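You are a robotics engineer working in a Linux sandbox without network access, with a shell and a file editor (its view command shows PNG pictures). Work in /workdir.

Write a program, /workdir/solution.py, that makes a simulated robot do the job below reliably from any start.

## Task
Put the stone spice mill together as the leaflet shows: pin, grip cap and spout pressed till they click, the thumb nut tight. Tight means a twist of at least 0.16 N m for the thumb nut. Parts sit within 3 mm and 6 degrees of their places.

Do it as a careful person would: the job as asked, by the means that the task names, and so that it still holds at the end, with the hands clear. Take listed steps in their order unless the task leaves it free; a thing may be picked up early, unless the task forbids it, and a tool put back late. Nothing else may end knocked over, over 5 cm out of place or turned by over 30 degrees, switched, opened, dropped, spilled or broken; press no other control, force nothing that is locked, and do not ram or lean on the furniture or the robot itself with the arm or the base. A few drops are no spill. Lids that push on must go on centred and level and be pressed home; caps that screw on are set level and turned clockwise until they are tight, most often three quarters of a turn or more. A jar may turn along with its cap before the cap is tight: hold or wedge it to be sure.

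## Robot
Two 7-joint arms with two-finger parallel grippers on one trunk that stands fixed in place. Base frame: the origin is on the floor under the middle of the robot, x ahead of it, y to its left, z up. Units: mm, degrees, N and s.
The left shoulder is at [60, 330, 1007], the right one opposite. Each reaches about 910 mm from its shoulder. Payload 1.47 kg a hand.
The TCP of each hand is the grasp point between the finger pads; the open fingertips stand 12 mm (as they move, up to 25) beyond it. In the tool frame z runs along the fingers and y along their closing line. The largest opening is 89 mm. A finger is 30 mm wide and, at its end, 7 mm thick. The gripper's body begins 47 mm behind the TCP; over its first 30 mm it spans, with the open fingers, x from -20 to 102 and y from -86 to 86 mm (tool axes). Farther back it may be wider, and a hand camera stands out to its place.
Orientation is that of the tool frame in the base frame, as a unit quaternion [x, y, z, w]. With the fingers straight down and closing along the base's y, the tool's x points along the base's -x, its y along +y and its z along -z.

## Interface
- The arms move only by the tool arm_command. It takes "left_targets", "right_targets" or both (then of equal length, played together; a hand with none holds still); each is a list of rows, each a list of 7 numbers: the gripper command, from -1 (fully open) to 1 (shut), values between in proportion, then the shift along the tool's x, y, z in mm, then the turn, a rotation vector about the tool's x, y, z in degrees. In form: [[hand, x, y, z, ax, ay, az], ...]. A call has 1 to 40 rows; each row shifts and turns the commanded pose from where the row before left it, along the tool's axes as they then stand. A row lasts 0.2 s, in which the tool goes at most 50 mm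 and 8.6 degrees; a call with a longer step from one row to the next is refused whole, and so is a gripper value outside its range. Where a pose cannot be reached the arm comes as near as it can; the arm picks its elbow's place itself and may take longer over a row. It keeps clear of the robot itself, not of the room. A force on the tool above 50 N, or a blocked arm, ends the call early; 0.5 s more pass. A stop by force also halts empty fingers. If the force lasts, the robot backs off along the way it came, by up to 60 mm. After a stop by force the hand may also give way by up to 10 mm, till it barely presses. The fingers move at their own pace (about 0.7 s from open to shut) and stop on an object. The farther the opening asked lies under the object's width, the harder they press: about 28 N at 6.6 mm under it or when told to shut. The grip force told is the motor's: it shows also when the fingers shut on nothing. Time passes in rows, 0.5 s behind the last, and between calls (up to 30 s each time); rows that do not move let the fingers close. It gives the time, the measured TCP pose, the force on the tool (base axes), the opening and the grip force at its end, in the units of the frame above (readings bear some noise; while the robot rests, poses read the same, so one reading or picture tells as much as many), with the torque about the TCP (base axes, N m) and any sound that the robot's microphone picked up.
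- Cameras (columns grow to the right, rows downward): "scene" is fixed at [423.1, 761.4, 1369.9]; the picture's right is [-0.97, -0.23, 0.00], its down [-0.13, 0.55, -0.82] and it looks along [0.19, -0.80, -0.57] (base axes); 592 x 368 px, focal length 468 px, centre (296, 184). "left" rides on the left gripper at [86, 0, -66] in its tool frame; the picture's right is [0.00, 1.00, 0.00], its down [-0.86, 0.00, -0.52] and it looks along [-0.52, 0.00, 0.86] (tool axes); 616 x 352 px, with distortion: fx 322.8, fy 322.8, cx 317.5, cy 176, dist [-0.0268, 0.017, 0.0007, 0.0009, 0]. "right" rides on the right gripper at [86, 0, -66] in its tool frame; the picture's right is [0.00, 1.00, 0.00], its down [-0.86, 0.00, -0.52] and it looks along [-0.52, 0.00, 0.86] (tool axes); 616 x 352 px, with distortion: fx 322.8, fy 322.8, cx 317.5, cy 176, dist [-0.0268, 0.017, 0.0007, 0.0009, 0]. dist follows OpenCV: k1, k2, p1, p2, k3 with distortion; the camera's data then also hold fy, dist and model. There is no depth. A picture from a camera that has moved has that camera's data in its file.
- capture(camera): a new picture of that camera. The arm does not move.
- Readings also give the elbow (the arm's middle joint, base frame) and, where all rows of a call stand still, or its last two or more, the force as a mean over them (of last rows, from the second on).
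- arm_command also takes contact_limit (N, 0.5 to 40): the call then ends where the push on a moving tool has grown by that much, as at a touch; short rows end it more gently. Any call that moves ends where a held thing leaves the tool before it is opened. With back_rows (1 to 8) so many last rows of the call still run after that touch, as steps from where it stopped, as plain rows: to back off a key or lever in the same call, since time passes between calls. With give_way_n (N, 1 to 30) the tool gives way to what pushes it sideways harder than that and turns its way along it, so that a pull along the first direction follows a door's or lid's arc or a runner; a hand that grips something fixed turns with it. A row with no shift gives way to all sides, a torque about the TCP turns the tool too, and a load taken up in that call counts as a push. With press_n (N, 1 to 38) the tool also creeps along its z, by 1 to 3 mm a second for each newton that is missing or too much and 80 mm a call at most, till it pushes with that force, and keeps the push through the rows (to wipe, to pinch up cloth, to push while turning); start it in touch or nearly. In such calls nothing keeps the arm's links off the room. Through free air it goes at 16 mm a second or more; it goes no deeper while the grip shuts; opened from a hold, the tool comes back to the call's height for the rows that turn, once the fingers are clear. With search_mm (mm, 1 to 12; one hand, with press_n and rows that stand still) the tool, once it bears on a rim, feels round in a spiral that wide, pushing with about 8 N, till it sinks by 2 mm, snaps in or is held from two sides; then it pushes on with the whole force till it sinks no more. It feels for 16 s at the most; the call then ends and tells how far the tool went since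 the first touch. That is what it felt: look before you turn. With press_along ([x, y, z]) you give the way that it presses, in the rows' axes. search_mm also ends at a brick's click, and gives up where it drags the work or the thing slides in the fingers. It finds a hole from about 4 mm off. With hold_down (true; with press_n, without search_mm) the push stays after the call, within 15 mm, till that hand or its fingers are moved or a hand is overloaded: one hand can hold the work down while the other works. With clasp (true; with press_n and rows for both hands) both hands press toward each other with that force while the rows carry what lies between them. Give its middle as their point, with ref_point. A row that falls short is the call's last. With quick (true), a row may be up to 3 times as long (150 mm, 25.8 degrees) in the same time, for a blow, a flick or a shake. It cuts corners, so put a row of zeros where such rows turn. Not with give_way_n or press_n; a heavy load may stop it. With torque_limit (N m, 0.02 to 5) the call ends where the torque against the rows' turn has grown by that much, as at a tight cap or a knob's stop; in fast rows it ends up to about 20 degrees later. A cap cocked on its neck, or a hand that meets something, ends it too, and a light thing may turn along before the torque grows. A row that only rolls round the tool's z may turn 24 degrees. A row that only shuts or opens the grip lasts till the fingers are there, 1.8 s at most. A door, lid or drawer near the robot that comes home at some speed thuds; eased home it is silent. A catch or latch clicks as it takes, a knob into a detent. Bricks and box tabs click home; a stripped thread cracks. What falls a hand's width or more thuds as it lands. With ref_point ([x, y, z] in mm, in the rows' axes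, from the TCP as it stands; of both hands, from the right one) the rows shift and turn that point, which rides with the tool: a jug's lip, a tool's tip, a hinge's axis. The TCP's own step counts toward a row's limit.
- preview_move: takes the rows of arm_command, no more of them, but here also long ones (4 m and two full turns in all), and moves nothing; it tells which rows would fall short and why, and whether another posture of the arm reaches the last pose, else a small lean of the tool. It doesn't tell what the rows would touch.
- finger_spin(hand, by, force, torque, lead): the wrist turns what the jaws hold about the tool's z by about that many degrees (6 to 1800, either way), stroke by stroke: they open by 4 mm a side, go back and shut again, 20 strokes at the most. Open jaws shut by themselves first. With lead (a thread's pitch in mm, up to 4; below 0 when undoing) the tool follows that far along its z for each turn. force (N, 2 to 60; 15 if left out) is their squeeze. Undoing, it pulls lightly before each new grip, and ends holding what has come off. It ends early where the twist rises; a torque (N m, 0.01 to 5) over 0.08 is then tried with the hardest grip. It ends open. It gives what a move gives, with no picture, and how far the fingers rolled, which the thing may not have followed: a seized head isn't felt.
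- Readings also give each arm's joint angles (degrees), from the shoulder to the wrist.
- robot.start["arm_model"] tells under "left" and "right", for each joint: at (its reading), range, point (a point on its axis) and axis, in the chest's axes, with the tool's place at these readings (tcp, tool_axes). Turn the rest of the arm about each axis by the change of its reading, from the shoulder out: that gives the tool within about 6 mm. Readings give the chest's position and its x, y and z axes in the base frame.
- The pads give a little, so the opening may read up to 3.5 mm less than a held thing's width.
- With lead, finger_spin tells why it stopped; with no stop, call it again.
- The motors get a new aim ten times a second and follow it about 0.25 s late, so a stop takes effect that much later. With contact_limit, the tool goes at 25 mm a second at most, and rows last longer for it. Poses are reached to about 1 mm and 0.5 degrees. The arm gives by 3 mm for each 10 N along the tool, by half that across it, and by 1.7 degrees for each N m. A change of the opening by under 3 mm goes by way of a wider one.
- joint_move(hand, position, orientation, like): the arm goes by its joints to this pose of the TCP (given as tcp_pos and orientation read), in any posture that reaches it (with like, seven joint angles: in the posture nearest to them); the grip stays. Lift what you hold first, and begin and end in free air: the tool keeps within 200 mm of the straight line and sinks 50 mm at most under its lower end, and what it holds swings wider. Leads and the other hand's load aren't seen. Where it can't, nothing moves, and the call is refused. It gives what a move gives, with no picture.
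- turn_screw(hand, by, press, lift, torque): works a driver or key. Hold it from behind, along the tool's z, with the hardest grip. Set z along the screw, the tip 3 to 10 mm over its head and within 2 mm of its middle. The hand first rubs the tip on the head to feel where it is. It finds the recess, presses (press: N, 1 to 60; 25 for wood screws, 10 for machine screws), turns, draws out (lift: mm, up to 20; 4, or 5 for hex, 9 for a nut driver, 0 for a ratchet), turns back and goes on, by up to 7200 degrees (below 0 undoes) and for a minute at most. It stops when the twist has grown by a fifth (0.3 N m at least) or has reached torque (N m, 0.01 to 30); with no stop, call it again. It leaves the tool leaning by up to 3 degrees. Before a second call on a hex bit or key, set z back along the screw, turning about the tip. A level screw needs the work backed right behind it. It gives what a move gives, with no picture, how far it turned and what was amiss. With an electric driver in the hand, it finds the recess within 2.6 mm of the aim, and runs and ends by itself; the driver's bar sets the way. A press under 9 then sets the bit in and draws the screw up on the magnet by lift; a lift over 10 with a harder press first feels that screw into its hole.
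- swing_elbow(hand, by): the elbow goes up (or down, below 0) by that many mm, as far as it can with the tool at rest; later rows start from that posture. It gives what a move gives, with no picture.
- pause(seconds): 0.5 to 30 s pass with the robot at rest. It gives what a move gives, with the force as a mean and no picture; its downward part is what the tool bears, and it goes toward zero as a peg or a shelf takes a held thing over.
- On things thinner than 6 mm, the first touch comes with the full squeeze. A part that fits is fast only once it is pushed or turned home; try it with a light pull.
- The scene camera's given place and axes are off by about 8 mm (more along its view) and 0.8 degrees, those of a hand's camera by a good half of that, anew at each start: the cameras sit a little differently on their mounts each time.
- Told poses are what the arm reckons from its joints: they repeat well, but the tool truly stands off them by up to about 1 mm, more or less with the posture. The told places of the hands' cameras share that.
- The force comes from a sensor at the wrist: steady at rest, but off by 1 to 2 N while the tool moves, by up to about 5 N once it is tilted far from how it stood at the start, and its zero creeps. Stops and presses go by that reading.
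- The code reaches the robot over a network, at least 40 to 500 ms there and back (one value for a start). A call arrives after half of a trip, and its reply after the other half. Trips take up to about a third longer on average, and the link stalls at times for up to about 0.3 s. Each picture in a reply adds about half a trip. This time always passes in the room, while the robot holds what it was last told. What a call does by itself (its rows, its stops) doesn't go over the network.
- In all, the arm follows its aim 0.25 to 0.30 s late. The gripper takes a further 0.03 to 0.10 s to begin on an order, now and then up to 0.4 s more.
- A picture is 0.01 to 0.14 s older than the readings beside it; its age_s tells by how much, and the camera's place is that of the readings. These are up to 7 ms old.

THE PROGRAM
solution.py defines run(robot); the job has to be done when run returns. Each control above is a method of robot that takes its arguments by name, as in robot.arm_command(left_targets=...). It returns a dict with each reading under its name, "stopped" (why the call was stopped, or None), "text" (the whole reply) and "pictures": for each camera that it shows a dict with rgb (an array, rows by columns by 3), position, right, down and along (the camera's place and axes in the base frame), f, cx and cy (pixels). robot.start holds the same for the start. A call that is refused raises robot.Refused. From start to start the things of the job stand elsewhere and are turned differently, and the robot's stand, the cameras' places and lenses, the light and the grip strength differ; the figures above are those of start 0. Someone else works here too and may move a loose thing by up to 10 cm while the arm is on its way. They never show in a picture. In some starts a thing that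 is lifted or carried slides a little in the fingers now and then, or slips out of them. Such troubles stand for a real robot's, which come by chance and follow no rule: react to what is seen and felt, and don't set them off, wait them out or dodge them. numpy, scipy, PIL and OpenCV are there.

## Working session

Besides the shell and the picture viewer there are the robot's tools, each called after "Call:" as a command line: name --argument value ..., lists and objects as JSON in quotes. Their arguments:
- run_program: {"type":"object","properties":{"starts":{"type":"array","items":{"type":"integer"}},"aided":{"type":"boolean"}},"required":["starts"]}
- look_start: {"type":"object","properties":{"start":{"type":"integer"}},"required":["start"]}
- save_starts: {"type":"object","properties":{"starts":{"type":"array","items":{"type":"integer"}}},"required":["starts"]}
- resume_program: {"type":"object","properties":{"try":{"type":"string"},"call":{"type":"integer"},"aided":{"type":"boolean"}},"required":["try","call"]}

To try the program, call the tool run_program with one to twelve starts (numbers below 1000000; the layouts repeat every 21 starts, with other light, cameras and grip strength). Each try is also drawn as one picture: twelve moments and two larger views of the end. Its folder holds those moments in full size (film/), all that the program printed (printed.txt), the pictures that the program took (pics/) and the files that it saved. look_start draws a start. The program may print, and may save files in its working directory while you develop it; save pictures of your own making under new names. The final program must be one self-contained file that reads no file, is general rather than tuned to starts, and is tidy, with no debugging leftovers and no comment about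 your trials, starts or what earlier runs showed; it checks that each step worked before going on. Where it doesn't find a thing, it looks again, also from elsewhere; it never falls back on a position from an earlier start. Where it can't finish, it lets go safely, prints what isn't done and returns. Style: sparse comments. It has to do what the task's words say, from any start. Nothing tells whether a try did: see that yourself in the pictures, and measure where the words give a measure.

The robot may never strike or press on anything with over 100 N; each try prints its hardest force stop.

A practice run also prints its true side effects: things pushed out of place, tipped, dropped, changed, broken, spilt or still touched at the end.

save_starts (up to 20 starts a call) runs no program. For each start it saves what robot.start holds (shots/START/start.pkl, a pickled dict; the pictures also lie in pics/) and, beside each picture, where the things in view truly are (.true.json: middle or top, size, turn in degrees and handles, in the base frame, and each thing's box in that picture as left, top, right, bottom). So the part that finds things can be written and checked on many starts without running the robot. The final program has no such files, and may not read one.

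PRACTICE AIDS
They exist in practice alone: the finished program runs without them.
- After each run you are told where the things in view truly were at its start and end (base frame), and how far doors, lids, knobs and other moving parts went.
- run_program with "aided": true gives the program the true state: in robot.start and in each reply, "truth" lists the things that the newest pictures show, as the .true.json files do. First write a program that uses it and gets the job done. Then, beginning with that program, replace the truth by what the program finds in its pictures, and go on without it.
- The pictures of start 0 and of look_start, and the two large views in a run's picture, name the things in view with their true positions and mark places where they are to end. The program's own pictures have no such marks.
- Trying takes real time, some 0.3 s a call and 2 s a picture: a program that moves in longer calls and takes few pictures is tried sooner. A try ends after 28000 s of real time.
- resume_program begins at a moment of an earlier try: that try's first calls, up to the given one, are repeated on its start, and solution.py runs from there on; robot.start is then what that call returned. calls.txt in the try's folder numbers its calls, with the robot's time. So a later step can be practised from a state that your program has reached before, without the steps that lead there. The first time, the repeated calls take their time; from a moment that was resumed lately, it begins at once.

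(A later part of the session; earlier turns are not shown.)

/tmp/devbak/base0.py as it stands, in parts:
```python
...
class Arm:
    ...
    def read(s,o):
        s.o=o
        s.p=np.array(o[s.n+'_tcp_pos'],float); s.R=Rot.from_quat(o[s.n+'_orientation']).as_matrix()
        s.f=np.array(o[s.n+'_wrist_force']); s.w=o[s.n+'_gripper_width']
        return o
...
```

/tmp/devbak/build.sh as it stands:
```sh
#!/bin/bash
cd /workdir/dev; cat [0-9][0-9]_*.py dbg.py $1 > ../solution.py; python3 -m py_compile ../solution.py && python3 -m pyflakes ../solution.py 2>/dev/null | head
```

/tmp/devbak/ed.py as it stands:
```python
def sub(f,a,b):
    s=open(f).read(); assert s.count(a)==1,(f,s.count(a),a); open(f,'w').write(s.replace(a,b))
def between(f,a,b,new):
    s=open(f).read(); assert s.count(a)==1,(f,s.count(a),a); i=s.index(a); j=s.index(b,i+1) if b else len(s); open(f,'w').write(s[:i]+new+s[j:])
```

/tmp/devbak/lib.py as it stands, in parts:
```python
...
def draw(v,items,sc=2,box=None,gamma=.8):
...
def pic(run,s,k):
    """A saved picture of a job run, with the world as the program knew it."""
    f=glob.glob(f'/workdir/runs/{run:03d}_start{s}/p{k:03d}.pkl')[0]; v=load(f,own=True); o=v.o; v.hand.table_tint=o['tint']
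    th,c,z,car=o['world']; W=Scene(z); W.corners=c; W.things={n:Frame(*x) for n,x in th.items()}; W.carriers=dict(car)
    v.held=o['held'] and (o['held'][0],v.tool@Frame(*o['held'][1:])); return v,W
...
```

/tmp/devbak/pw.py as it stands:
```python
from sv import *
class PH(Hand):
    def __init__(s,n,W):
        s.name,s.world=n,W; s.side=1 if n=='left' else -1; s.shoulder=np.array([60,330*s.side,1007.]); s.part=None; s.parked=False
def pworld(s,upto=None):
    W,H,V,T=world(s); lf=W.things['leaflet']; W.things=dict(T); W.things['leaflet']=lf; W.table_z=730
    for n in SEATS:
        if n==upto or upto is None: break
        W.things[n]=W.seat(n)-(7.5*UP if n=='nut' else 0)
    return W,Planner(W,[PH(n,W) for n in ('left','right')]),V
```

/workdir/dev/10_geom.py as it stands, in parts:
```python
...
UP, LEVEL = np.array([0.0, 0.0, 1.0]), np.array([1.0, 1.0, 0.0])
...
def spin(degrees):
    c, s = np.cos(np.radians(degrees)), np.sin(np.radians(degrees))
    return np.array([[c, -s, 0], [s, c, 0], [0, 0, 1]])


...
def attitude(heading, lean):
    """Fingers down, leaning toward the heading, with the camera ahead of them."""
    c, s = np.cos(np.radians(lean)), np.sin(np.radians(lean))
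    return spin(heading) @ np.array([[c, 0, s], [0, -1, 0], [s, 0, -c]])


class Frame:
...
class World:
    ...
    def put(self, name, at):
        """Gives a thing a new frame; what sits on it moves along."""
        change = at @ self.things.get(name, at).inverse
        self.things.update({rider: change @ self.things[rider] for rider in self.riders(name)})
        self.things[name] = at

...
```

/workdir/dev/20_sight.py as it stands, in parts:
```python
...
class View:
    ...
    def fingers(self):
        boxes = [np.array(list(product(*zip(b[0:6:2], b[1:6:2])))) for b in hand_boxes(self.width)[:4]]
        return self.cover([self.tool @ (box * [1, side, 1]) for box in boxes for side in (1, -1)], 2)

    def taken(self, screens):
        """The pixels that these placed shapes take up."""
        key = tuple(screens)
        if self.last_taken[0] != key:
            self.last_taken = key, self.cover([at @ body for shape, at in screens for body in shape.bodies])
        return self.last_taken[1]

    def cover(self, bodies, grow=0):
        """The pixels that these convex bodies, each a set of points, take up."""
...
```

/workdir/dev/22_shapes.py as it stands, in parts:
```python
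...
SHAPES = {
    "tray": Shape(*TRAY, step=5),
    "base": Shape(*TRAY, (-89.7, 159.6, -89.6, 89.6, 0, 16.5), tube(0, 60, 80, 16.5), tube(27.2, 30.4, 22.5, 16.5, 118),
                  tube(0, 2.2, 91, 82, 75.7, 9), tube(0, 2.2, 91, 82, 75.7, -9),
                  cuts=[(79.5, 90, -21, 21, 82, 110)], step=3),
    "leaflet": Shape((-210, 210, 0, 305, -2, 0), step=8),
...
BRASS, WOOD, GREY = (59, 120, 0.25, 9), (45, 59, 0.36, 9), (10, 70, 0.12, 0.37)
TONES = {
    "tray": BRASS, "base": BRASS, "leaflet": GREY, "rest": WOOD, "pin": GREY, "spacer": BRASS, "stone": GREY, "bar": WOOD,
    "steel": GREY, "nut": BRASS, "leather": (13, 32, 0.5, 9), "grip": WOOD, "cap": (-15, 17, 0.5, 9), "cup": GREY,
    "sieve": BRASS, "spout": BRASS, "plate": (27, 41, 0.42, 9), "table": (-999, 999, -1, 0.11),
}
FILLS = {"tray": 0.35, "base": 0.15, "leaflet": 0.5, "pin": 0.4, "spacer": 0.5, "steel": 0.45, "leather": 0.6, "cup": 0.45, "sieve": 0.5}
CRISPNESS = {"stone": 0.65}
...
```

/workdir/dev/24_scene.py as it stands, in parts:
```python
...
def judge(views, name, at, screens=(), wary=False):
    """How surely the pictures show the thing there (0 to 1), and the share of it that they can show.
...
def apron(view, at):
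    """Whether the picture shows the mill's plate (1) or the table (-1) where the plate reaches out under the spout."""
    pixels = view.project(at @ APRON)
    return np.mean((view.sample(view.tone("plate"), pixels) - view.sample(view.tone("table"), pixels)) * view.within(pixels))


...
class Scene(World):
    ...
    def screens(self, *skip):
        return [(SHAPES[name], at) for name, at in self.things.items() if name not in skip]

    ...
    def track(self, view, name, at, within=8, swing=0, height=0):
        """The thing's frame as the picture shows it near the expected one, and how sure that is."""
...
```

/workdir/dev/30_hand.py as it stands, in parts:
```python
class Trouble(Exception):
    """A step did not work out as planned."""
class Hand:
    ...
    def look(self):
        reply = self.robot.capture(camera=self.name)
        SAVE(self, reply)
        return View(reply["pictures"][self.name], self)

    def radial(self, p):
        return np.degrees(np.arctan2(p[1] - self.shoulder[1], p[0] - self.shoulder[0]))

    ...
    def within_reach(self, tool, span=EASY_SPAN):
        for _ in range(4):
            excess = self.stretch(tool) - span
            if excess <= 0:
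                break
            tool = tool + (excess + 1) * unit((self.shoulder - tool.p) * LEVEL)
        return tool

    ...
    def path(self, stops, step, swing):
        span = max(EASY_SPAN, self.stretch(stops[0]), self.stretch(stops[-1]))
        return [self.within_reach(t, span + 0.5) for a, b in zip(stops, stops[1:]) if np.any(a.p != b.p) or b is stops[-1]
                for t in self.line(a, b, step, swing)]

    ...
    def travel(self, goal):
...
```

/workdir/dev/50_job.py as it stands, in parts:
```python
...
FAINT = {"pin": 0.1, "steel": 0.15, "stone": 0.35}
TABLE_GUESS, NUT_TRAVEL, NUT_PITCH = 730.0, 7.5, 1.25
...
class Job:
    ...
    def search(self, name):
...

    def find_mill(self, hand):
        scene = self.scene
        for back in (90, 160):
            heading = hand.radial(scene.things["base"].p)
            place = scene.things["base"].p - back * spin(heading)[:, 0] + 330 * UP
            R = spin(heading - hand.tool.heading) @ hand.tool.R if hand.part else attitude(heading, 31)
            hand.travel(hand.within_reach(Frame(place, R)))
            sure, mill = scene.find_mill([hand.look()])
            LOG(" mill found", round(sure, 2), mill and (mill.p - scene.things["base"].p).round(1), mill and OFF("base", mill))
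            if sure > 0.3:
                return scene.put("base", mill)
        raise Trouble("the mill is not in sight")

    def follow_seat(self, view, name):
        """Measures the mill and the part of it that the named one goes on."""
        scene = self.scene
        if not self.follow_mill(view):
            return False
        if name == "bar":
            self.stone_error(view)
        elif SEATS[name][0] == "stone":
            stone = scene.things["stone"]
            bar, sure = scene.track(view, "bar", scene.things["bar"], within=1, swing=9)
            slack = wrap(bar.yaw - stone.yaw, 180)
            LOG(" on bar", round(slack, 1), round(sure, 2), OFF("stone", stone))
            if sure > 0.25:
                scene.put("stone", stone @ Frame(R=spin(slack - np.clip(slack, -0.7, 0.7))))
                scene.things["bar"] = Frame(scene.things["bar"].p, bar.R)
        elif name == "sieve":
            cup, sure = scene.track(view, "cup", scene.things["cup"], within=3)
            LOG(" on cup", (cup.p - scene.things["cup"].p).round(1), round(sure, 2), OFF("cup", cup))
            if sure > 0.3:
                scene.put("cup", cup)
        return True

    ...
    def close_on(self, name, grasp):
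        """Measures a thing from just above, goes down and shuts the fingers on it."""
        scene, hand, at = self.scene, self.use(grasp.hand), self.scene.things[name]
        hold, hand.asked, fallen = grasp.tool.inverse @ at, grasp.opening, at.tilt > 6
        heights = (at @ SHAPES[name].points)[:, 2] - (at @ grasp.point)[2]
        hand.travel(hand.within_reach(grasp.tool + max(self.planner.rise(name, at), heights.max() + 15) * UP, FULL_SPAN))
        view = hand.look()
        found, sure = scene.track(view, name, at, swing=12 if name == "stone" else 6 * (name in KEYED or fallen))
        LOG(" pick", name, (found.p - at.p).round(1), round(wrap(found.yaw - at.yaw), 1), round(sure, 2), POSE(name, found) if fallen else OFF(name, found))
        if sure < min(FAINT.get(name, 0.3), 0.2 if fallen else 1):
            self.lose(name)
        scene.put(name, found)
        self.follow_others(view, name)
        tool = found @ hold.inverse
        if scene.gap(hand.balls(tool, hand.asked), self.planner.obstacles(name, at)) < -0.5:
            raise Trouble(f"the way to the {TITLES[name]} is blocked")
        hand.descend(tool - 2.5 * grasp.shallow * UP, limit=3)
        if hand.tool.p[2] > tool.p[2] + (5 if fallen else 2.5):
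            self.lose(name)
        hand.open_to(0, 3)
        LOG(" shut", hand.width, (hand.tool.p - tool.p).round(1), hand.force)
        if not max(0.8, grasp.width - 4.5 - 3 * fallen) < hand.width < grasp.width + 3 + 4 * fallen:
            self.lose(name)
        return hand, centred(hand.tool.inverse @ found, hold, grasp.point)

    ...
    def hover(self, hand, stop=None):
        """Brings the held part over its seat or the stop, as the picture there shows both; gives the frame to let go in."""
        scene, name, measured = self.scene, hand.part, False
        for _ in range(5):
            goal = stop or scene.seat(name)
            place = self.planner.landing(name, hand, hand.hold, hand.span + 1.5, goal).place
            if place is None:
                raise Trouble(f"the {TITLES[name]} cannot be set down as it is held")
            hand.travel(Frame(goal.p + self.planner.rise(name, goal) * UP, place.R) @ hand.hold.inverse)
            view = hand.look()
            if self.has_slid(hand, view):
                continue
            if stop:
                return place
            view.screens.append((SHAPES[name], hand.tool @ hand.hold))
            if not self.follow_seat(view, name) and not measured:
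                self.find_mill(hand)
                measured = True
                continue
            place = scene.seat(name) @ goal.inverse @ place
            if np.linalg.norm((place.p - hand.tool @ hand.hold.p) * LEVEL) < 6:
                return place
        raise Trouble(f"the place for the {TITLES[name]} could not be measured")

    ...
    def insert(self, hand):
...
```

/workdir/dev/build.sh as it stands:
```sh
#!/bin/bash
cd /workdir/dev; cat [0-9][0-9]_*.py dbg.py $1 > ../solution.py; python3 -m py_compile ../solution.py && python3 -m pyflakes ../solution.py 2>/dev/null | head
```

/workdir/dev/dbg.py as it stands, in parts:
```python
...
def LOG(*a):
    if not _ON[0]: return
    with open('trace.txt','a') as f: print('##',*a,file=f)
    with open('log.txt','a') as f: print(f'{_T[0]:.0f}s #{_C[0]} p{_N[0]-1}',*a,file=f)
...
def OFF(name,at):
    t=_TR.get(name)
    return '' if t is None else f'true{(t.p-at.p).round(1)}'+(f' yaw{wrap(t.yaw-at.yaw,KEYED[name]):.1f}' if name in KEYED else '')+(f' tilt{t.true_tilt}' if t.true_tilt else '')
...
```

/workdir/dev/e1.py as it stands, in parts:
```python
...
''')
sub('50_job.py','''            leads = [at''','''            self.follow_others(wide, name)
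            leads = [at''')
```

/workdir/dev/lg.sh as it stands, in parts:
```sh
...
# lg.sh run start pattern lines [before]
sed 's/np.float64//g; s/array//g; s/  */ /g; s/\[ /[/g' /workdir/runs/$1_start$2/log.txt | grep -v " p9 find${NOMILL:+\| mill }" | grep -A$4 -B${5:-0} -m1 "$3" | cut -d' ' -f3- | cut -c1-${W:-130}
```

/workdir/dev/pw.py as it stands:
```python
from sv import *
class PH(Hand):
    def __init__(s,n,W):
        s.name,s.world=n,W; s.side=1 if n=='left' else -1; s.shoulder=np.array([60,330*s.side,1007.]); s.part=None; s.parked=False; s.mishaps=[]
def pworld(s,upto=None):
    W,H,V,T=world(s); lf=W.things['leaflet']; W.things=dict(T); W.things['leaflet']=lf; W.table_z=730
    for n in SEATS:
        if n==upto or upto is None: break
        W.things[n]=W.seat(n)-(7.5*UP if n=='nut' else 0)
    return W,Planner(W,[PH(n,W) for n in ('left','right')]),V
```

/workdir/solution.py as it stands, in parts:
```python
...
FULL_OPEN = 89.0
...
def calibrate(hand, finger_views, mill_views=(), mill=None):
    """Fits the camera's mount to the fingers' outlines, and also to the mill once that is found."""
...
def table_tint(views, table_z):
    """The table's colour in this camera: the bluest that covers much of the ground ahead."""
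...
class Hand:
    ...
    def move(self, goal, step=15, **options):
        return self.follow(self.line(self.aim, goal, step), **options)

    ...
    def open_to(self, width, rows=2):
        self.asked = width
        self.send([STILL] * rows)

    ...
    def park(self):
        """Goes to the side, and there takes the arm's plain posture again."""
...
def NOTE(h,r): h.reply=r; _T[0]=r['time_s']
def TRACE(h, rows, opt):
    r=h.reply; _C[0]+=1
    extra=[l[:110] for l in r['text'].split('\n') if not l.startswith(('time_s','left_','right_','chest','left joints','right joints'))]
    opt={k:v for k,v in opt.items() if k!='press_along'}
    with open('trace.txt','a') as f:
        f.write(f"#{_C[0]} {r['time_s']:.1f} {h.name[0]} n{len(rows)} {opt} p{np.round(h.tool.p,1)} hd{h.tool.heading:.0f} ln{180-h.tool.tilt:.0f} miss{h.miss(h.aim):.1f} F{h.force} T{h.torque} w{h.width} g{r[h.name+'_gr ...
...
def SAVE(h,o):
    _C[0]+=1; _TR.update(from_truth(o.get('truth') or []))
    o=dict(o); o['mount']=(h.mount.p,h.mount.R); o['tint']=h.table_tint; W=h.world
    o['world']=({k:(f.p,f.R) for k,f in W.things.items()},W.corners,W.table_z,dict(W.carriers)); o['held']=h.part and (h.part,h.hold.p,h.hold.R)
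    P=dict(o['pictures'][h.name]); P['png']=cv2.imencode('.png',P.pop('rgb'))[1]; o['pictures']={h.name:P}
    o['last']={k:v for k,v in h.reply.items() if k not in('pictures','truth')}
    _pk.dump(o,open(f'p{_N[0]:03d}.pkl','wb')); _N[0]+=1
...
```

View /tmp/m.png

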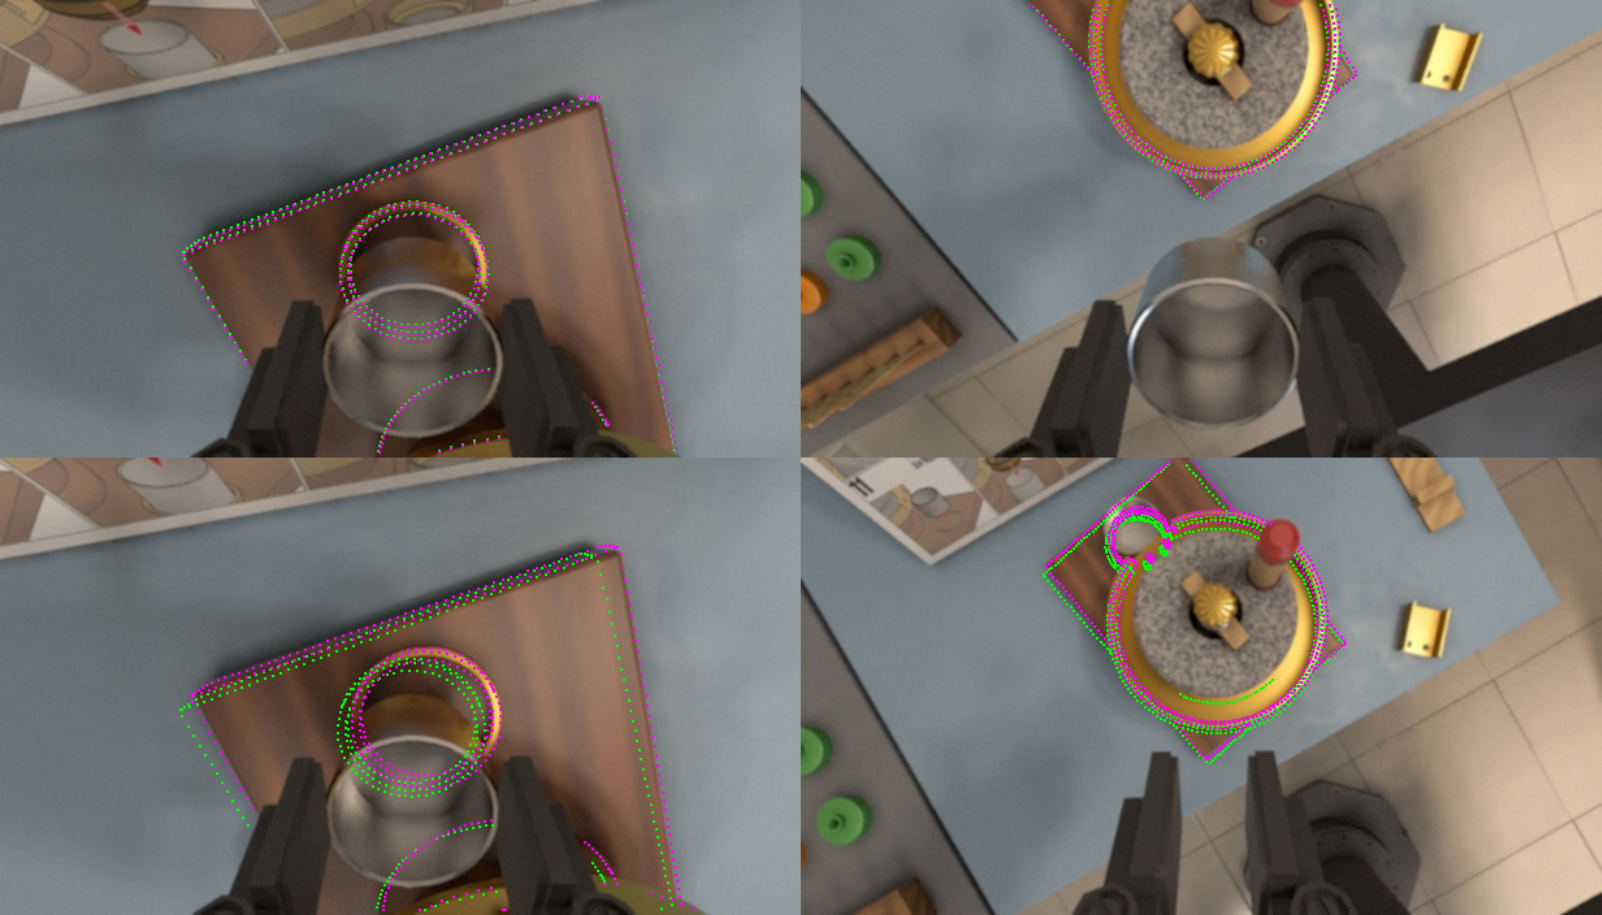

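```bash
cd /workdir/dev; export OMP_NUM_THREADS=1; cat ed.py; cat > t38.py <<'E'
from lib import *
import re as _re
rows=[]
for s in map(int,sys.argv[1:]):
    log=open(f'/workdir/runs/020_start{s}/log.txt').read().split('\n')
    ks=sorted({int(_re.search(r' p(\d+) ',l).group(1)) for l in log if '  mill [' in l})
    for k in ks:
        v,W=pic(20,s,k)
        if v.held: v.screens.append((SHAPES[v.held[0]],v.held[1]))
        b=W.things['base']; out=[]
        f,_=W.track(v,'base',Frame([*b.p[:2],W.table_z],b.R),within=10,height=0.5)
        for tone,fill in ((BRASS,.15),((27,120,.4,9),.3)):
            TONES['base']=tone; FILLS['base']=fill
            good=judge([v],'base',f,W.screens('base'))[0]
            bad=[W.track(v,'base',f+d,within=10,height=0.5) for d in ([40,10,0],[-20,35,0])]
            out+=[good,max(q for g,q in bad)]
        rows.append([s,k,*out,apron(v,f)])
r=np.array(rows); np.save(f'/tmp/t38_{sys.argv[1]}.npy',r)
print(np.percentile(r[:,2:],[0,2,10,50,90,100],axis=0))
print(r[np.argsort(r[:,2])[:5]]); print(r[np.argsort(r[:,4])[:5]])
E
(python3 t38.py 44 45 46 47 48 50 > /tmp/a.txt &  python3 t38.py 51 52 53 54 55 56 > /tmp/b.txt; wait); cat /tmp/a.txt /tmp/b.txt
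```

```text
def sub(f,a,b):
    s=open(f).read(); assert s.count(a)==1,(f,s.count(a),a); open(f,'w').write(s.replace(a,b))
def between(f,a,b,new):
    s=open(f).read(); assert s.count(a)==1,(f,s.count(a),a); i=s.index(a); j=s.index(b,i+1) if b else len(s); open(f,'w').write(s[:i]+new+s[j:])
[[0.14 0.04 0.25 0.02 0.  ]
 [0.24 0.06 0.45 0.03 0.  ]
 [0.61 0.08 0.61 0.05 0.24]
 [0.73 0.12 0.73 0.1  0.56]
 [0.8  0.16 0.8  0.14 0.88]
 [0.87 0.32 0.87 0.23 1.  ]]
[[50.   47.    0.14  0.06  0.56  0.14  0.72]
 [50.   50.    0.18  0.06  0.45  0.1   0.69]
 [50.   49.    0.18  0.06  0.44  0.1   0.69]
 [50.   52.    0.19  0.07  0.44  0.1   0.7 ]
 [44.   54.    0.3   0.09  0.69  0.18  0.96]]
[[45.   17.    0.32  0.06  0.25  0.05  0.01]
 [45.   19.    0.32  0.08  0.26  0.06  0.02]
 [50.   49.    0.18  0.06  0.44  0.1   0.69]
 [50.   52.    0.19  0.07  0.44  0.1   0.7 ]
 [50.   50.    0.18  0.06  0.45  0.1   0.69]]
[[ 0.22  0.04  0.46  0.03 -0.03]
 [ 0.49  0.06  0.52  0.03  0.  ]
 [ 0.61  0.08  0.6   0.06  0.21]
 [ 0.71  0.13  0.71  0.11  0.52]
 [ 0.8   0.17  0.8   0.16  0.81]
 [ 0.85  0.27  0.85  0.23  0.97]]
[[52.   74.    0.22  0.13  0.54  0.19  0.96]
 [53.   66.    0.25  0.09  0.57  0.15  0.9 ]
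 [53.   60.    0.46  0.05  0.46  0.03  0.44]
 [53.   59.    0.47  0.07  0.47  0.06  0.35]
 [53.   62.    0.51  0.06  0.51  0.04  0.41]]
[[53.   60.    0.46  0.05  0.46  0.03  0.44]
 [53.   59.    0.47  0.07  0.47  0.06  0.35]
 [53.   62.    0.51  0.06  0.51  0.04  0.41]
 [56.   45.    0.52  0.05  0.52  0.04  0.47]
 [55.   62.    0.54  0.11  0.53  0.09  0.43]]
```

```bash
cd /workdir/dev; export OMP_NUM_THREADS=1; grep -E " p(15|16|17|18|19|20) " /workdir/runs/020_start45/log.txt | sed 's/np.float64//g; s/  */ /g' | cut -c1-140; cat > t37.py <<'E'
from lib import *
ims=[]
for s,k in ((45,17),(45,19),(53,60),(52,74)):
    v,W=pic(20,s,k)
    T=v.truth['base']
    items=[(SHAPES['base'],W.things['base'],W.screens('base'))]
    ims.append(draw(v,items,sc=1))
cv2.imwrite('/tmp/m.png',np.vstack([np.hstack(ims[:2]),np.hstack(ims[2:])]))
E
python3 t37.py
```

```text
133s #43 p15 mill [-0.1 0.1 0.5] 0.0 0.73 true[-0.4 -0.3 -0.6] yaw-0.1
133s #43 p15 placed spacer [ 0.3 -0.2 0. ] 0.62 true[-0.4 -0.5 -0.6]
133s #43 p15 plan stone 9.0 stone (('left', 4, 35, 165), 42) None False
138s #45 p16 pick stone [-0.5 0.6 0. ] 0.4 0.75 true[-0.7 -0.8 -0.8] yaw0.1
145s #47 p16 shut 7.7 [-0.6 -0.9 0.1] [-0.9 -2.4 0. ]
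153s #50 p17 held stone [-0.1 0. -3.9] 0.45 0.26 true[-1.4 -0.9 -2.7] yaw-1.2 tilt1 xy[-1.1 1.1] 0.69
153s #50 p17 mill [-0.1 0.7 -1.3] 0.1 0.32 true[-0.2 -1. 0.7] yaw-0.2
158s #52 p18 mill found 0.48 [-0.2 0.1 0.2] true[-0.2 -0.3 -0.8] yaw-0.2
165s #54 p19 held stone [-0. 0. -4.1] 0.43 0.28 true[-0.6 0.8 -3.5] yaw-0.1 tilt2 xy[-1.2 1.3] 0.69
165s #54 p19 mill [ 0.3 0.3 -1.5] -0.0 0.33 true[-0.5 -0.7 0.7] yaw-0.2
173s #55 p19 down stone [-1.3 -0.2 0.5] [ 0.1 0.3 -4.4] False
173s #56 p20 mill [ 0.1 0.1 -0.6] -0.1 0.79 true[-0.3 -0.4 -0.1] yaw-0.1
173s #56 p20 stone [ 1.24 -2.26] -0.0 0.78 true[ 0.2 -1.1 -0.8] yaw-0.1
```

View /tmp/m.png

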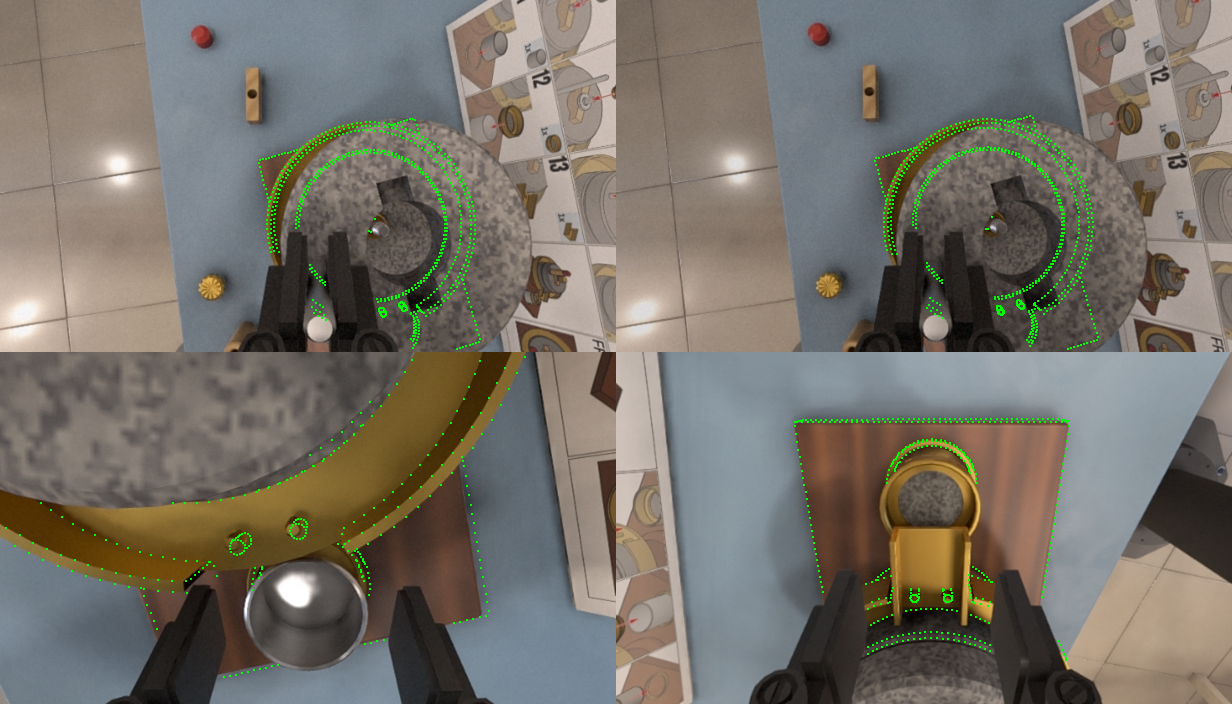

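```bash
cd /workdir/dev; export OMP_NUM_THREADS=1; cat > /tmp/e.py <<'E'
import sys; sys.path.insert(0,'/workdir/dev')
from ed import *
sub('22_shapes.py','"tray": BRASS, "base": BRASS, "leaflet": GREY, "rest": WOOD, "pin": GREY, "spacer": BRASS, "stone": GREY, "bar": WOOD,\n    "steel": GREY, "nut": BRASS, "leather": (13, 32, 0.5, 9), "grip": WOOD, "cap": (-15, 17, 0.5, 9), "cup": GREY,\n    "sieve": BRASS,',
 '"tray": BRASS, "base": (27, 120, 0.4, 9), "leaflet": GREY, "rest": WOOD, "pin": GREY, "spacer": BRASS, "stone": GREY,\n    "bar": WOOD, "steel": GREY, "nut": BRASS, "leather": (13, 32, 0.5, 9), "grip": WOOD, "cap": (-15, 17, 0.5, 9),\n    "cup": GREY, "sieve": BRASS,')
sub('22_shapes.py','"base": 0.15,','"base": 0.3,')
sub('20_sight.py','''    def taken(self, screens):''','''    def ignore_load(self):
        """From here on the held part counts as a piece of the fingers."""
        shape, at = SHAPES[self.hand.part], self.tool @ self.hand.hold
        self.screens.append((shape, at))
        self.fingers = self.fingers | self.cover([at @ body for body in shape.bodies])

    def taken(self, screens):''')
sub('50_job.py','view.screens.append((SHAPES[name], hand.tool @ hand.hold))','view.ignore_load()')
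between('50_job.py','    def find_mill(self, hand):','    def follow_seat(','''    def find_mill(self, hand):
        """Looks for the mill from high above where it was, and once more from farther back if in doubt."""
        scene, best, middle = self.scene, (0, None), self.scene.things["base"].p + 90 * UP
        heading = hand.radial(middle)
        R = spin(heading - hand.tool.heading) @ hand.tool.R if hand.part else attitude(heading, 31)
        eye = Frame(R=R) @ hand.mount
        for ahead in (0.12, 0.3):
            ray = eye.R @ [0, -ahead, 1]
            hand.travel(hand.within_reach(Frame(middle + 340 * ray / ray[2] - eye.p, R)))
            view = hand.look()
            if hand.part:
                view.ignore_load()
            best = max(best, scene.find_mill([view]), key=first)
            LOG(" mill found", round(best[0], 2), best[1] and (best[1].p - scene.things["base"].p).round(1), best[1] and OFF("base", best[1]))
            if best[0] > 0.45:
                break
        if best[0] < 0.3:
            raise Trouble("the mill is not in sight")
        scene.put("base", best[1])

''')
sub('50_job.py','if sure < min(FAINT.get(name, 0.3), 0.2 if fallen else 1):','if sure < FAINT.get(name, 0.2):')
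E
python3 /tmp/e.py
sed -i 's/if v.held: v.screens.append((SHAPES\[v.held\[0\]\],v.held\[1\]))/if v.held: v.hand.part=v.held[0]; v.hand.hold=v.tool.inverse@v.held[1]; v.ignore_load()/' t38.py
(python3 t38.py 44 45 46 47 48 50 > /tmp/a.txt &  python3 t38.py 51 52 53 54 55 56 > /tmp/b.txt; wait); cat /tmp/a.txt /tmp/b.txt
grep -h "mill found" /workdir/runs/0{19,20}_start*/log.txt | awk '{print $6}' | sort -n | tr '\n' ' '
```

```text
[[0.13 0.02 0.44 0.02 0.  ]
 [0.2  0.04 0.56 0.03 0.  ]
 [0.61 0.07 0.63 0.06 0.24]
 [0.73 0.12 0.73 0.1  0.56]
 [0.8  0.16 0.8  0.14 0.88]
 [0.87 0.22 0.87 0.23 1.  ]]
[[44.   53.    0.13  0.03  0.73  0.15  0.96]
 [47.   61.    0.14  0.05  0.79  0.23  0.97]
 [50.   63.    0.16  0.02  0.68  0.16  0.88]
 [50.   47.    0.19  0.09  0.56  0.14  0.72]
 [50.   50.    0.22  0.08  0.45  0.1   0.68]]
[[50.   49.    0.22  0.09  0.44  0.1   0.68]
 [50.   52.    0.24  0.09  0.44  0.1   0.69]
 [50.   50.    0.22  0.08  0.45  0.1   0.68]
 [50.   47.    0.19  0.09  0.56  0.14  0.72]
 [50.   61.    0.41  0.22  0.57  0.19  0.7 ]]
[[0.21 0.03 0.46 0.03 0.  ]
 [0.36 0.05 0.55 0.03 0.  ]
 [0.61 0.08 0.61 0.06 0.21]
 [0.71 0.12 0.71 0.11 0.52]
 [0.8  0.16 0.8  0.16 0.81]
 [0.85 0.22 0.85 0.21 0.97]]
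[[52.   73.    0.21  0.03  0.62  0.17  0.95]
 [52.   74.    0.22  0.13  0.54  0.19  0.96]
 [53.   66.    0.25  0.09  0.57  0.15  0.9 ]
 [53.   65.    0.25  0.06  0.59  0.16  0.9 ]
 [53.   60.    0.46  0.05  0.46  0.03  0.44]]
[[53.   60.    0.46  0.05  0.46  0.03  0.44]
 [53.   59.    0.47  0.06  0.47  0.04  0.35]
 [52.   74.    0.22  0.13  0.54  0.19  0.96]
 [53.   63.    0.54  0.06  0.54  0.03  0.51]
 [53.   62.    0.55  0.07  0.55  0.05  0.4 ]]
0.37 0.39 0.48 0.52 0.52 0.53 0.54 0.55 0.55 0.55 0.56 0.58 0.61 0.61 0.61 0.61 0.61 0.61 0.62 0.63 0.64 0.64 0.64 0.64 0.64 0.64 0.65 0.65 0.65 0.65 0.65 0.65 0.65 0.66 0.66 0.66 0.66 0.67 0.67 0.67 0.67 0.67 0.69 0.69 0.71 
```

```bash
cd /workdir/runs; grep -H "plan.* base \|slid base" 0*_start*/log.txt | sed 's/np.float64//g; s/array//g; s/  */ /g' | cut -c1-170; for d in 019_start31 020_start52; do echo $d; grep -m2 -A3 "slid base" $d/log.txt | cut -c1-150; done; ls 020_start52 | grep -v pkl
```

```text
018_start15/log.txt:221s #71 p25 plan pin 44.3 base (('right', 0, 14, 135), -34) (([682., 68., 730.]), 0) True
018_start15/log.txt:236s #76 p26 slid base [4.9 8.6 0.2] [ 0.08 0.04 -0.16] 5.2 None
018_start15/log.txt:244s #79 p27 plan pin 48.0 base (('right', 1, 14, 150), -21) (([667., 62., 730.]), 0) True
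018_start15/log.txt:262s #84 p28 slid base [9.3 4.8 0.3] [ 0.1 -0.36 -0.57] 4.0 None
018_start15/log.txt:270s #87 p29 plan pin 49.7 base (('right', 2, 14, 165), -7) (([657., 51., 730.]), 0) True
018_start15/log.txt:290s #92 p30 slid base [9.4 4.8 0.2] [-0.09 -0.14 -0.12] 4.0 None
018_start15/log.txt:297s #95 p31 plan pin 59.3 base (('right', 3, 14, 180), 5) (([657., 74., 730.]), 0) True
018_start15/log.txt:316s #100 p32 slid base [ 3.5 -10.8 0.3] [-0.07 -0.19 0.52] 5.6 None
018_start15/log.txt:322s #103 p33 plan pin 55.0 base (('right', 3, 14, 180), 3) (([641., 64., 730.]), 0) True
018_start15/log.txt:341s #108 p34 slid base [10.3 -1.7 0.1] [-0.13 -0.21 -0.13] 4.8 None
018_start15/log.txt:347s #111 p35 plan pin 56.1 base (('right', 3, 14, 180), -1) (([667., 82., 730.]), 0) True
018_start15/log.txt:367s #116 p36 slid base [ -8.9 -12.8 5. ] [-0.32 0.2 0.63] 6.8 None
018_start15/log.txt:374s #119 p37 plan pin 57.0 base (('right', 3, 14, 180), 0) (([677., 92., 730.]), 0) True
018_start15/log.txt:393s #124 p38 slid base [ -7.2 -10.9 2.5] [-0.12 -0.16 0.69] 6.4 None
018_start15/log.txt:400s #127 p39 plan pin 48.8 base (('right', 2, 14, 165), -15) (([653., 69., 730.]), 0) True
018_start15/log.txt:418s #132 p40 slid base [7.9 3.7 0.4] [-0.12 -0.19 -0.11] 4.0 None
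018_start15/log.txt:425s #135 p41 plan pin 50.3 base (('right', 3, 14, 180), -3) (([644., 59., 730.]), 0) True
018_start15/log.txt:444s #140 p42 slid base [8.5 4.4 0.5] [ 0. -0.11 -0.42] 6.4 None
018_start15/log.txt:451s #143 p43 plan pin 43.7 base (('right', 3, 14, 180), -4) (([660., 38., 730.]), 0) True
018_start15/log.txt:471s #148 p44 slid base [-1.1 11.1 0.3] [ 0.14 -0.12 0.07] 4.8 None
018_start15/log.txt:478s #151 p45 plan pin 44.4 base (('right', 4, 14, 195), 7) (([664., 24., 730.]), 0) True
018_start15/log.txt:501s #156 p46 slid base [-0.6 10.5 0.1] [0.03 0.04 0.18] 5.2 None
018_start15/log.txt:508s #159 p47 plan pin 47.0 base (('right', 4, 14, 195), 4) (([653., 14., 730.]), 0) True
018_start15/log.txt:528s #164 p48 slid base [ 6.6 10. 0.3] [ 0.01 -0.12 0.15] 5.2 None
019_start31/log.txt:125s #41 p14 plan spacer 64.9 base (('left', 8, 14, 435), 3) (([605., 44., 731.]), 0) True
019_start31/log.txt:154s #47 p15 slid base [8.7 1.8 0. ] [ 0.08 -0.23 0.69] 8.4 None
020_start52/log.txt:132s #42 p14 plan spacer 64.8 base (('left', 8, 14, 435), 2) (([605., 43., 729.]), 0) True
020_start52/log.txt:163s #48 p15 slid base [ 7.1 2.8 -0.2] [ 0.18 -0.26 0.53] 8.4 None
019_start31
154s #47 p15  slid base [8.7 1.8 0. ] [ 0.08 -0.23  0.69] 8.4 None
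162s #50 p16  mill found 0.71 [19.4 -0.4  0. ] true[-0.1 -0.3 -0.6] yaw0.2
162s #50 p16 plan spacer 21.1 spacer (('right', 1, 42, 0), 24) None False
176s #53 p17  pick spacer [0.6 0.6 0. ] 0.0 0.58 true[-0.6 -1.6 -0.6]
020_start52
163s #48 p15  slid base [ 7.1  2.8 -0.2] [ 0.18 -0.26  0.53] 8.4 None
170s #51 p16  mill found 0.61 [19.4 -1.8  0.8] true[ 0.5  0.1 -0.1] yaw-0.3
170s #51 p16 plan spacer 21.5 spacer (('left', 1, 36, 0), -34) None False
180s #53 p17  pick spacer [3.1 0.5 0. ] 0.0 0.0 true[-15.6 -69.   -0.1]
calls.txt
film
film.png
log.txt
pics
printed.txt
solution.py
trace.txt
```

```bash
cd /workdir/dev; export OMP_NUM_THREADS=1; cat t13.py; (timeout 500 python3 t13.py 8 > /tmp/a.txt & timeout 500 python3 t13.py 9 > /tmp/b.txt; wait); cut -c1-200 /tmp/a.txt /tmp/b.txt
```

```text
from pw import *
from map import truth_of
import glob
def anyworld(s):
    if os.path.exists(f'/tmp/sv{s}.pkl'): return pworld(s)[:2]
    f=sorted(glob.glob(f'../runs/0*_start{s}/p010.pkl'))
    if f: W=pic(int(f[-1].split('/')[2][:3]),s,10)[1]; W.carriers={}; W.things.update({n:a for n,a in truth_of(s).items() if n!='leaflet'})
    else:
        W=Scene(730); T=truth_of(s); W.things={n:a for n,a in T.items() if n!='leaflet'}; W0=pworld(15 if s in('7','17') else 0)[0]; W.corners=W0.corners; W.things['leaflet']=W0.things['leaflet']
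        if 'rest' not in T: W.things['rest']=Frame([0,0,730],spin(Frame(R=np.eye(3)).yaw+np.degrees(np.arctan2(*(T['leather'].p-T['pin'].p)[1::-1])))); W.things['rest'].p[:2]=(T['steel'].p+W.things['rest'].R@[5,0,0])[:2]
    W.table_z=730
    return W,Planner(W,[PH(n,W) for n in ('left','right')])
if __name__=='__main__':
  for s in sys.argv[1:]:
    W,P=anyworld(s); out=f'{s}: '; t00=time.time()
    for n in SEATS:
        t0=time.time()
        for k in range(4):
            m=P.choose(n)
            if m.grasp is None: out+=f'{n} FAIL'; break
            if m.cost>22 or m.stop: out+=f'{m.name} {m.cost:.0f} {m.grasp.key} b{m.grasp.hand.bearing(m.grasp.tool):.0f}'.replace("'",'')
            if m.stop is None: break
            out+=f' {"SLIDE" if m.slide else "to"} {(m.stop.p-W.things[m.name].p)[:2].round()} y{wrap(m.stop.yaw-W.things[m.name].yaw):.0f} THEN '; W.put(m.name,m.stop)
        out+=f' ({time.time()-t0:.0f}s)'*(time.time()-t0>4)+' | '
        W.things[n]=W.seat(n); W.carriers[n]=SEATS[n][0]
        if n=='nut': h,l,a,b=P.strokes(W.seat(n).p+5*UP); out+=f'strokes {h.name[0]} L{l} {a-b:.0f} | '; W.things[n]=W.seat(n)-7.5*UP
    print(out,f'{time.time()-t00:.0f}s',flush=True)
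8:  |  |  |  |  |  | strokes l L30 135 |  |  |  | cup 33 (right, 0, 15, 0) b20 to [-93. 326.] y45 THEN  (88s) | sieve 32 (right, 0, 33, 0) b5 to [-237.  454.] y56 THEN  (12s) |  |  106s
9:  |  |  |  |  |  | strokes l L0 110 |  |  |  |  |  |  |  8s
```

```bash
cd /workdir/dev; export OMP_NUM_THREADS=1; cat > /tmp/e.py <<'E'
import sys; sys.path.insert(0,'/workdir/dev')
from ed import *
between('50_job.py','    def survey(self):','        scene.table_z = np.mean(','''    def overlook(self, hand, x, y):
        hand.parked = False
        hand.move(Frame([x, hand.side * y, TABLE_GUESS + 320], attitude(0, 31)), step=40, rest=3)
        return hand.look()

    def survey(self):
        """Looks over the table with both hands, calibrates their cameras, and finds everything."""
        scene, seen, fingers = self.scene, {}, {}
        for hand in self.hands:
            seen[hand] = [self.overlook(hand, 400, 200), self.overlook(hand, 600, 220)]
            fingers[hand] = seen[hand][-1:]
            for width in (45, 8):
                hand.open_to(width, 6)
                fingers[hand].append(hand.look())
            hand.asked = FULL_OPEN
            seen[hand].append(self.overlook(hand, 780, 180))
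            hand.park()
            calibrate(hand, fingers[hand])
            hand.table_tint = table_tint(seen[hand], scene.table_z)
        sure, mill = scene.find_mill([seen[hand][k] for k in (1, 2, 0) for hand in self.hands])
        for hand in self.hands:
            if sure < 0.3:
                seen[hand] += [self.overlook(hand, x, y) for x, y in ((640, 400), (690, 50), (490, 50))]
                hand.park()
                sure, mill = scene.find_mill(seen[hand][3:])
        LOG("mill", round(sure, 2))
        if sure < 0.3:
            raise Trouble("the mill is not in sight")
        views = sum(seen.values(), [])
''')
E
python3 /tmp/e.py; sed -n 28,70p 50_job.py; cat > final.sh <<'E'
#!/bin/bash
cd /workdir/dev; cat [0-9][0-9]_*.py | grep -vE '^\s*(LOG|TRACE|NOTE|SAVE)\(' > ${1:-../solution.py}; python3 -m py_compile ${1:-../solution.py}
E
chmod +x final.sh; ./final.sh /tmp/f.py; python3 -m pyflakes /tmp/f.py; python3 -c "import pycodestyle" ; wc /tmp/f.py; awk 'length>130' /tmp/f.py | wc -l;  awk 'length>120' /tmp/f.py | wc -l
```

```text
            self.done.discard(part)
        raise Trouble(f"the {TITLES[name]} is not where it should be")

    def overlook(self, hand, x, y):
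        hand.parked = False
        hand.move(Frame([x, hand.side * y, TABLE_GUESS + 320], attitude(0, 31)), step=40, rest=3)
        return hand.look()

    def survey(self):
        """Looks over the table with both hands, calibrates their cameras, and finds everything."""
        scene, seen, fingers = self.scene, {}, {}
        for hand in self.hands:
            seen[hand] = [self.overlook(hand, 400, 200), self.overlook(hand, 600, 220)]
            fingers[hand] = seen[hand][-1:]
            for width in (45, 8):
                hand.open_to(width, 6)
                fingers[hand].append(hand.look())
            hand.asked = FULL_OPEN
            seen[hand].append(self.overlook(hand, 780, 180))
            hand.park()
            calibrate(hand, fingers[hand])
            hand.table_tint = table_tint(seen[hand], scene.table_z)
        sure, mill = scene.find_mill([seen[hand][k] for k in (1, 2, 0) for hand in self.hands])
        for hand in self.hands:
            if sure < 0.3:
                seen[hand] += [self.overlook(hand, x, y) for x, y in ((640, 400), (690, 50), (490, 50))]
                hand.park()
                sure, mill = scene.find_mill(seen[hand][3:])
        LOG("mill", round(sure, 2))
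        if sure < 0.3:
            raise Trouble("the mill is not in sight")
        views = sum(seen.values(), [])
        scene.table_z = np.mean([calibrate(hand, fingers[hand], seen[hand], mill).p[2] for hand in self.hands]) + 0.4
        scene.put("base", refine(views, "base", Frame([*mill.p[:2], scene.table_z], mill.R), [2, 2, 0, 0, 0, 2]))
        scene.find_table(views)
        sure, leaflet = scene.find_leaflet(views)
        if sure > 0.6:
            scene.put("leaflet", leaflet)
        for group in (LOOSE[:2], LOOSE[2:]):
            for least, name in product((0.45, 0.28), group):
                if name not in scene.things:
                    scene.find(views, name, least)
            for name in [name for name in group if name not in scene.things]:
  1996  13149 103429 /tmp/f.py
22
60
python3.13: No module named pyflakes
Traceback (most recent call last):
  File "<string>", line 1, in <module>
    import pycodestyle
ModuleNotFoundError: No module named 'pycodestyle'
```

```bash
cd /workdir/dev; ./build.sh; mkdir -p old/v21; cp [0-9][0-9]_*.py old/v21/
```

```text
(no output)
```

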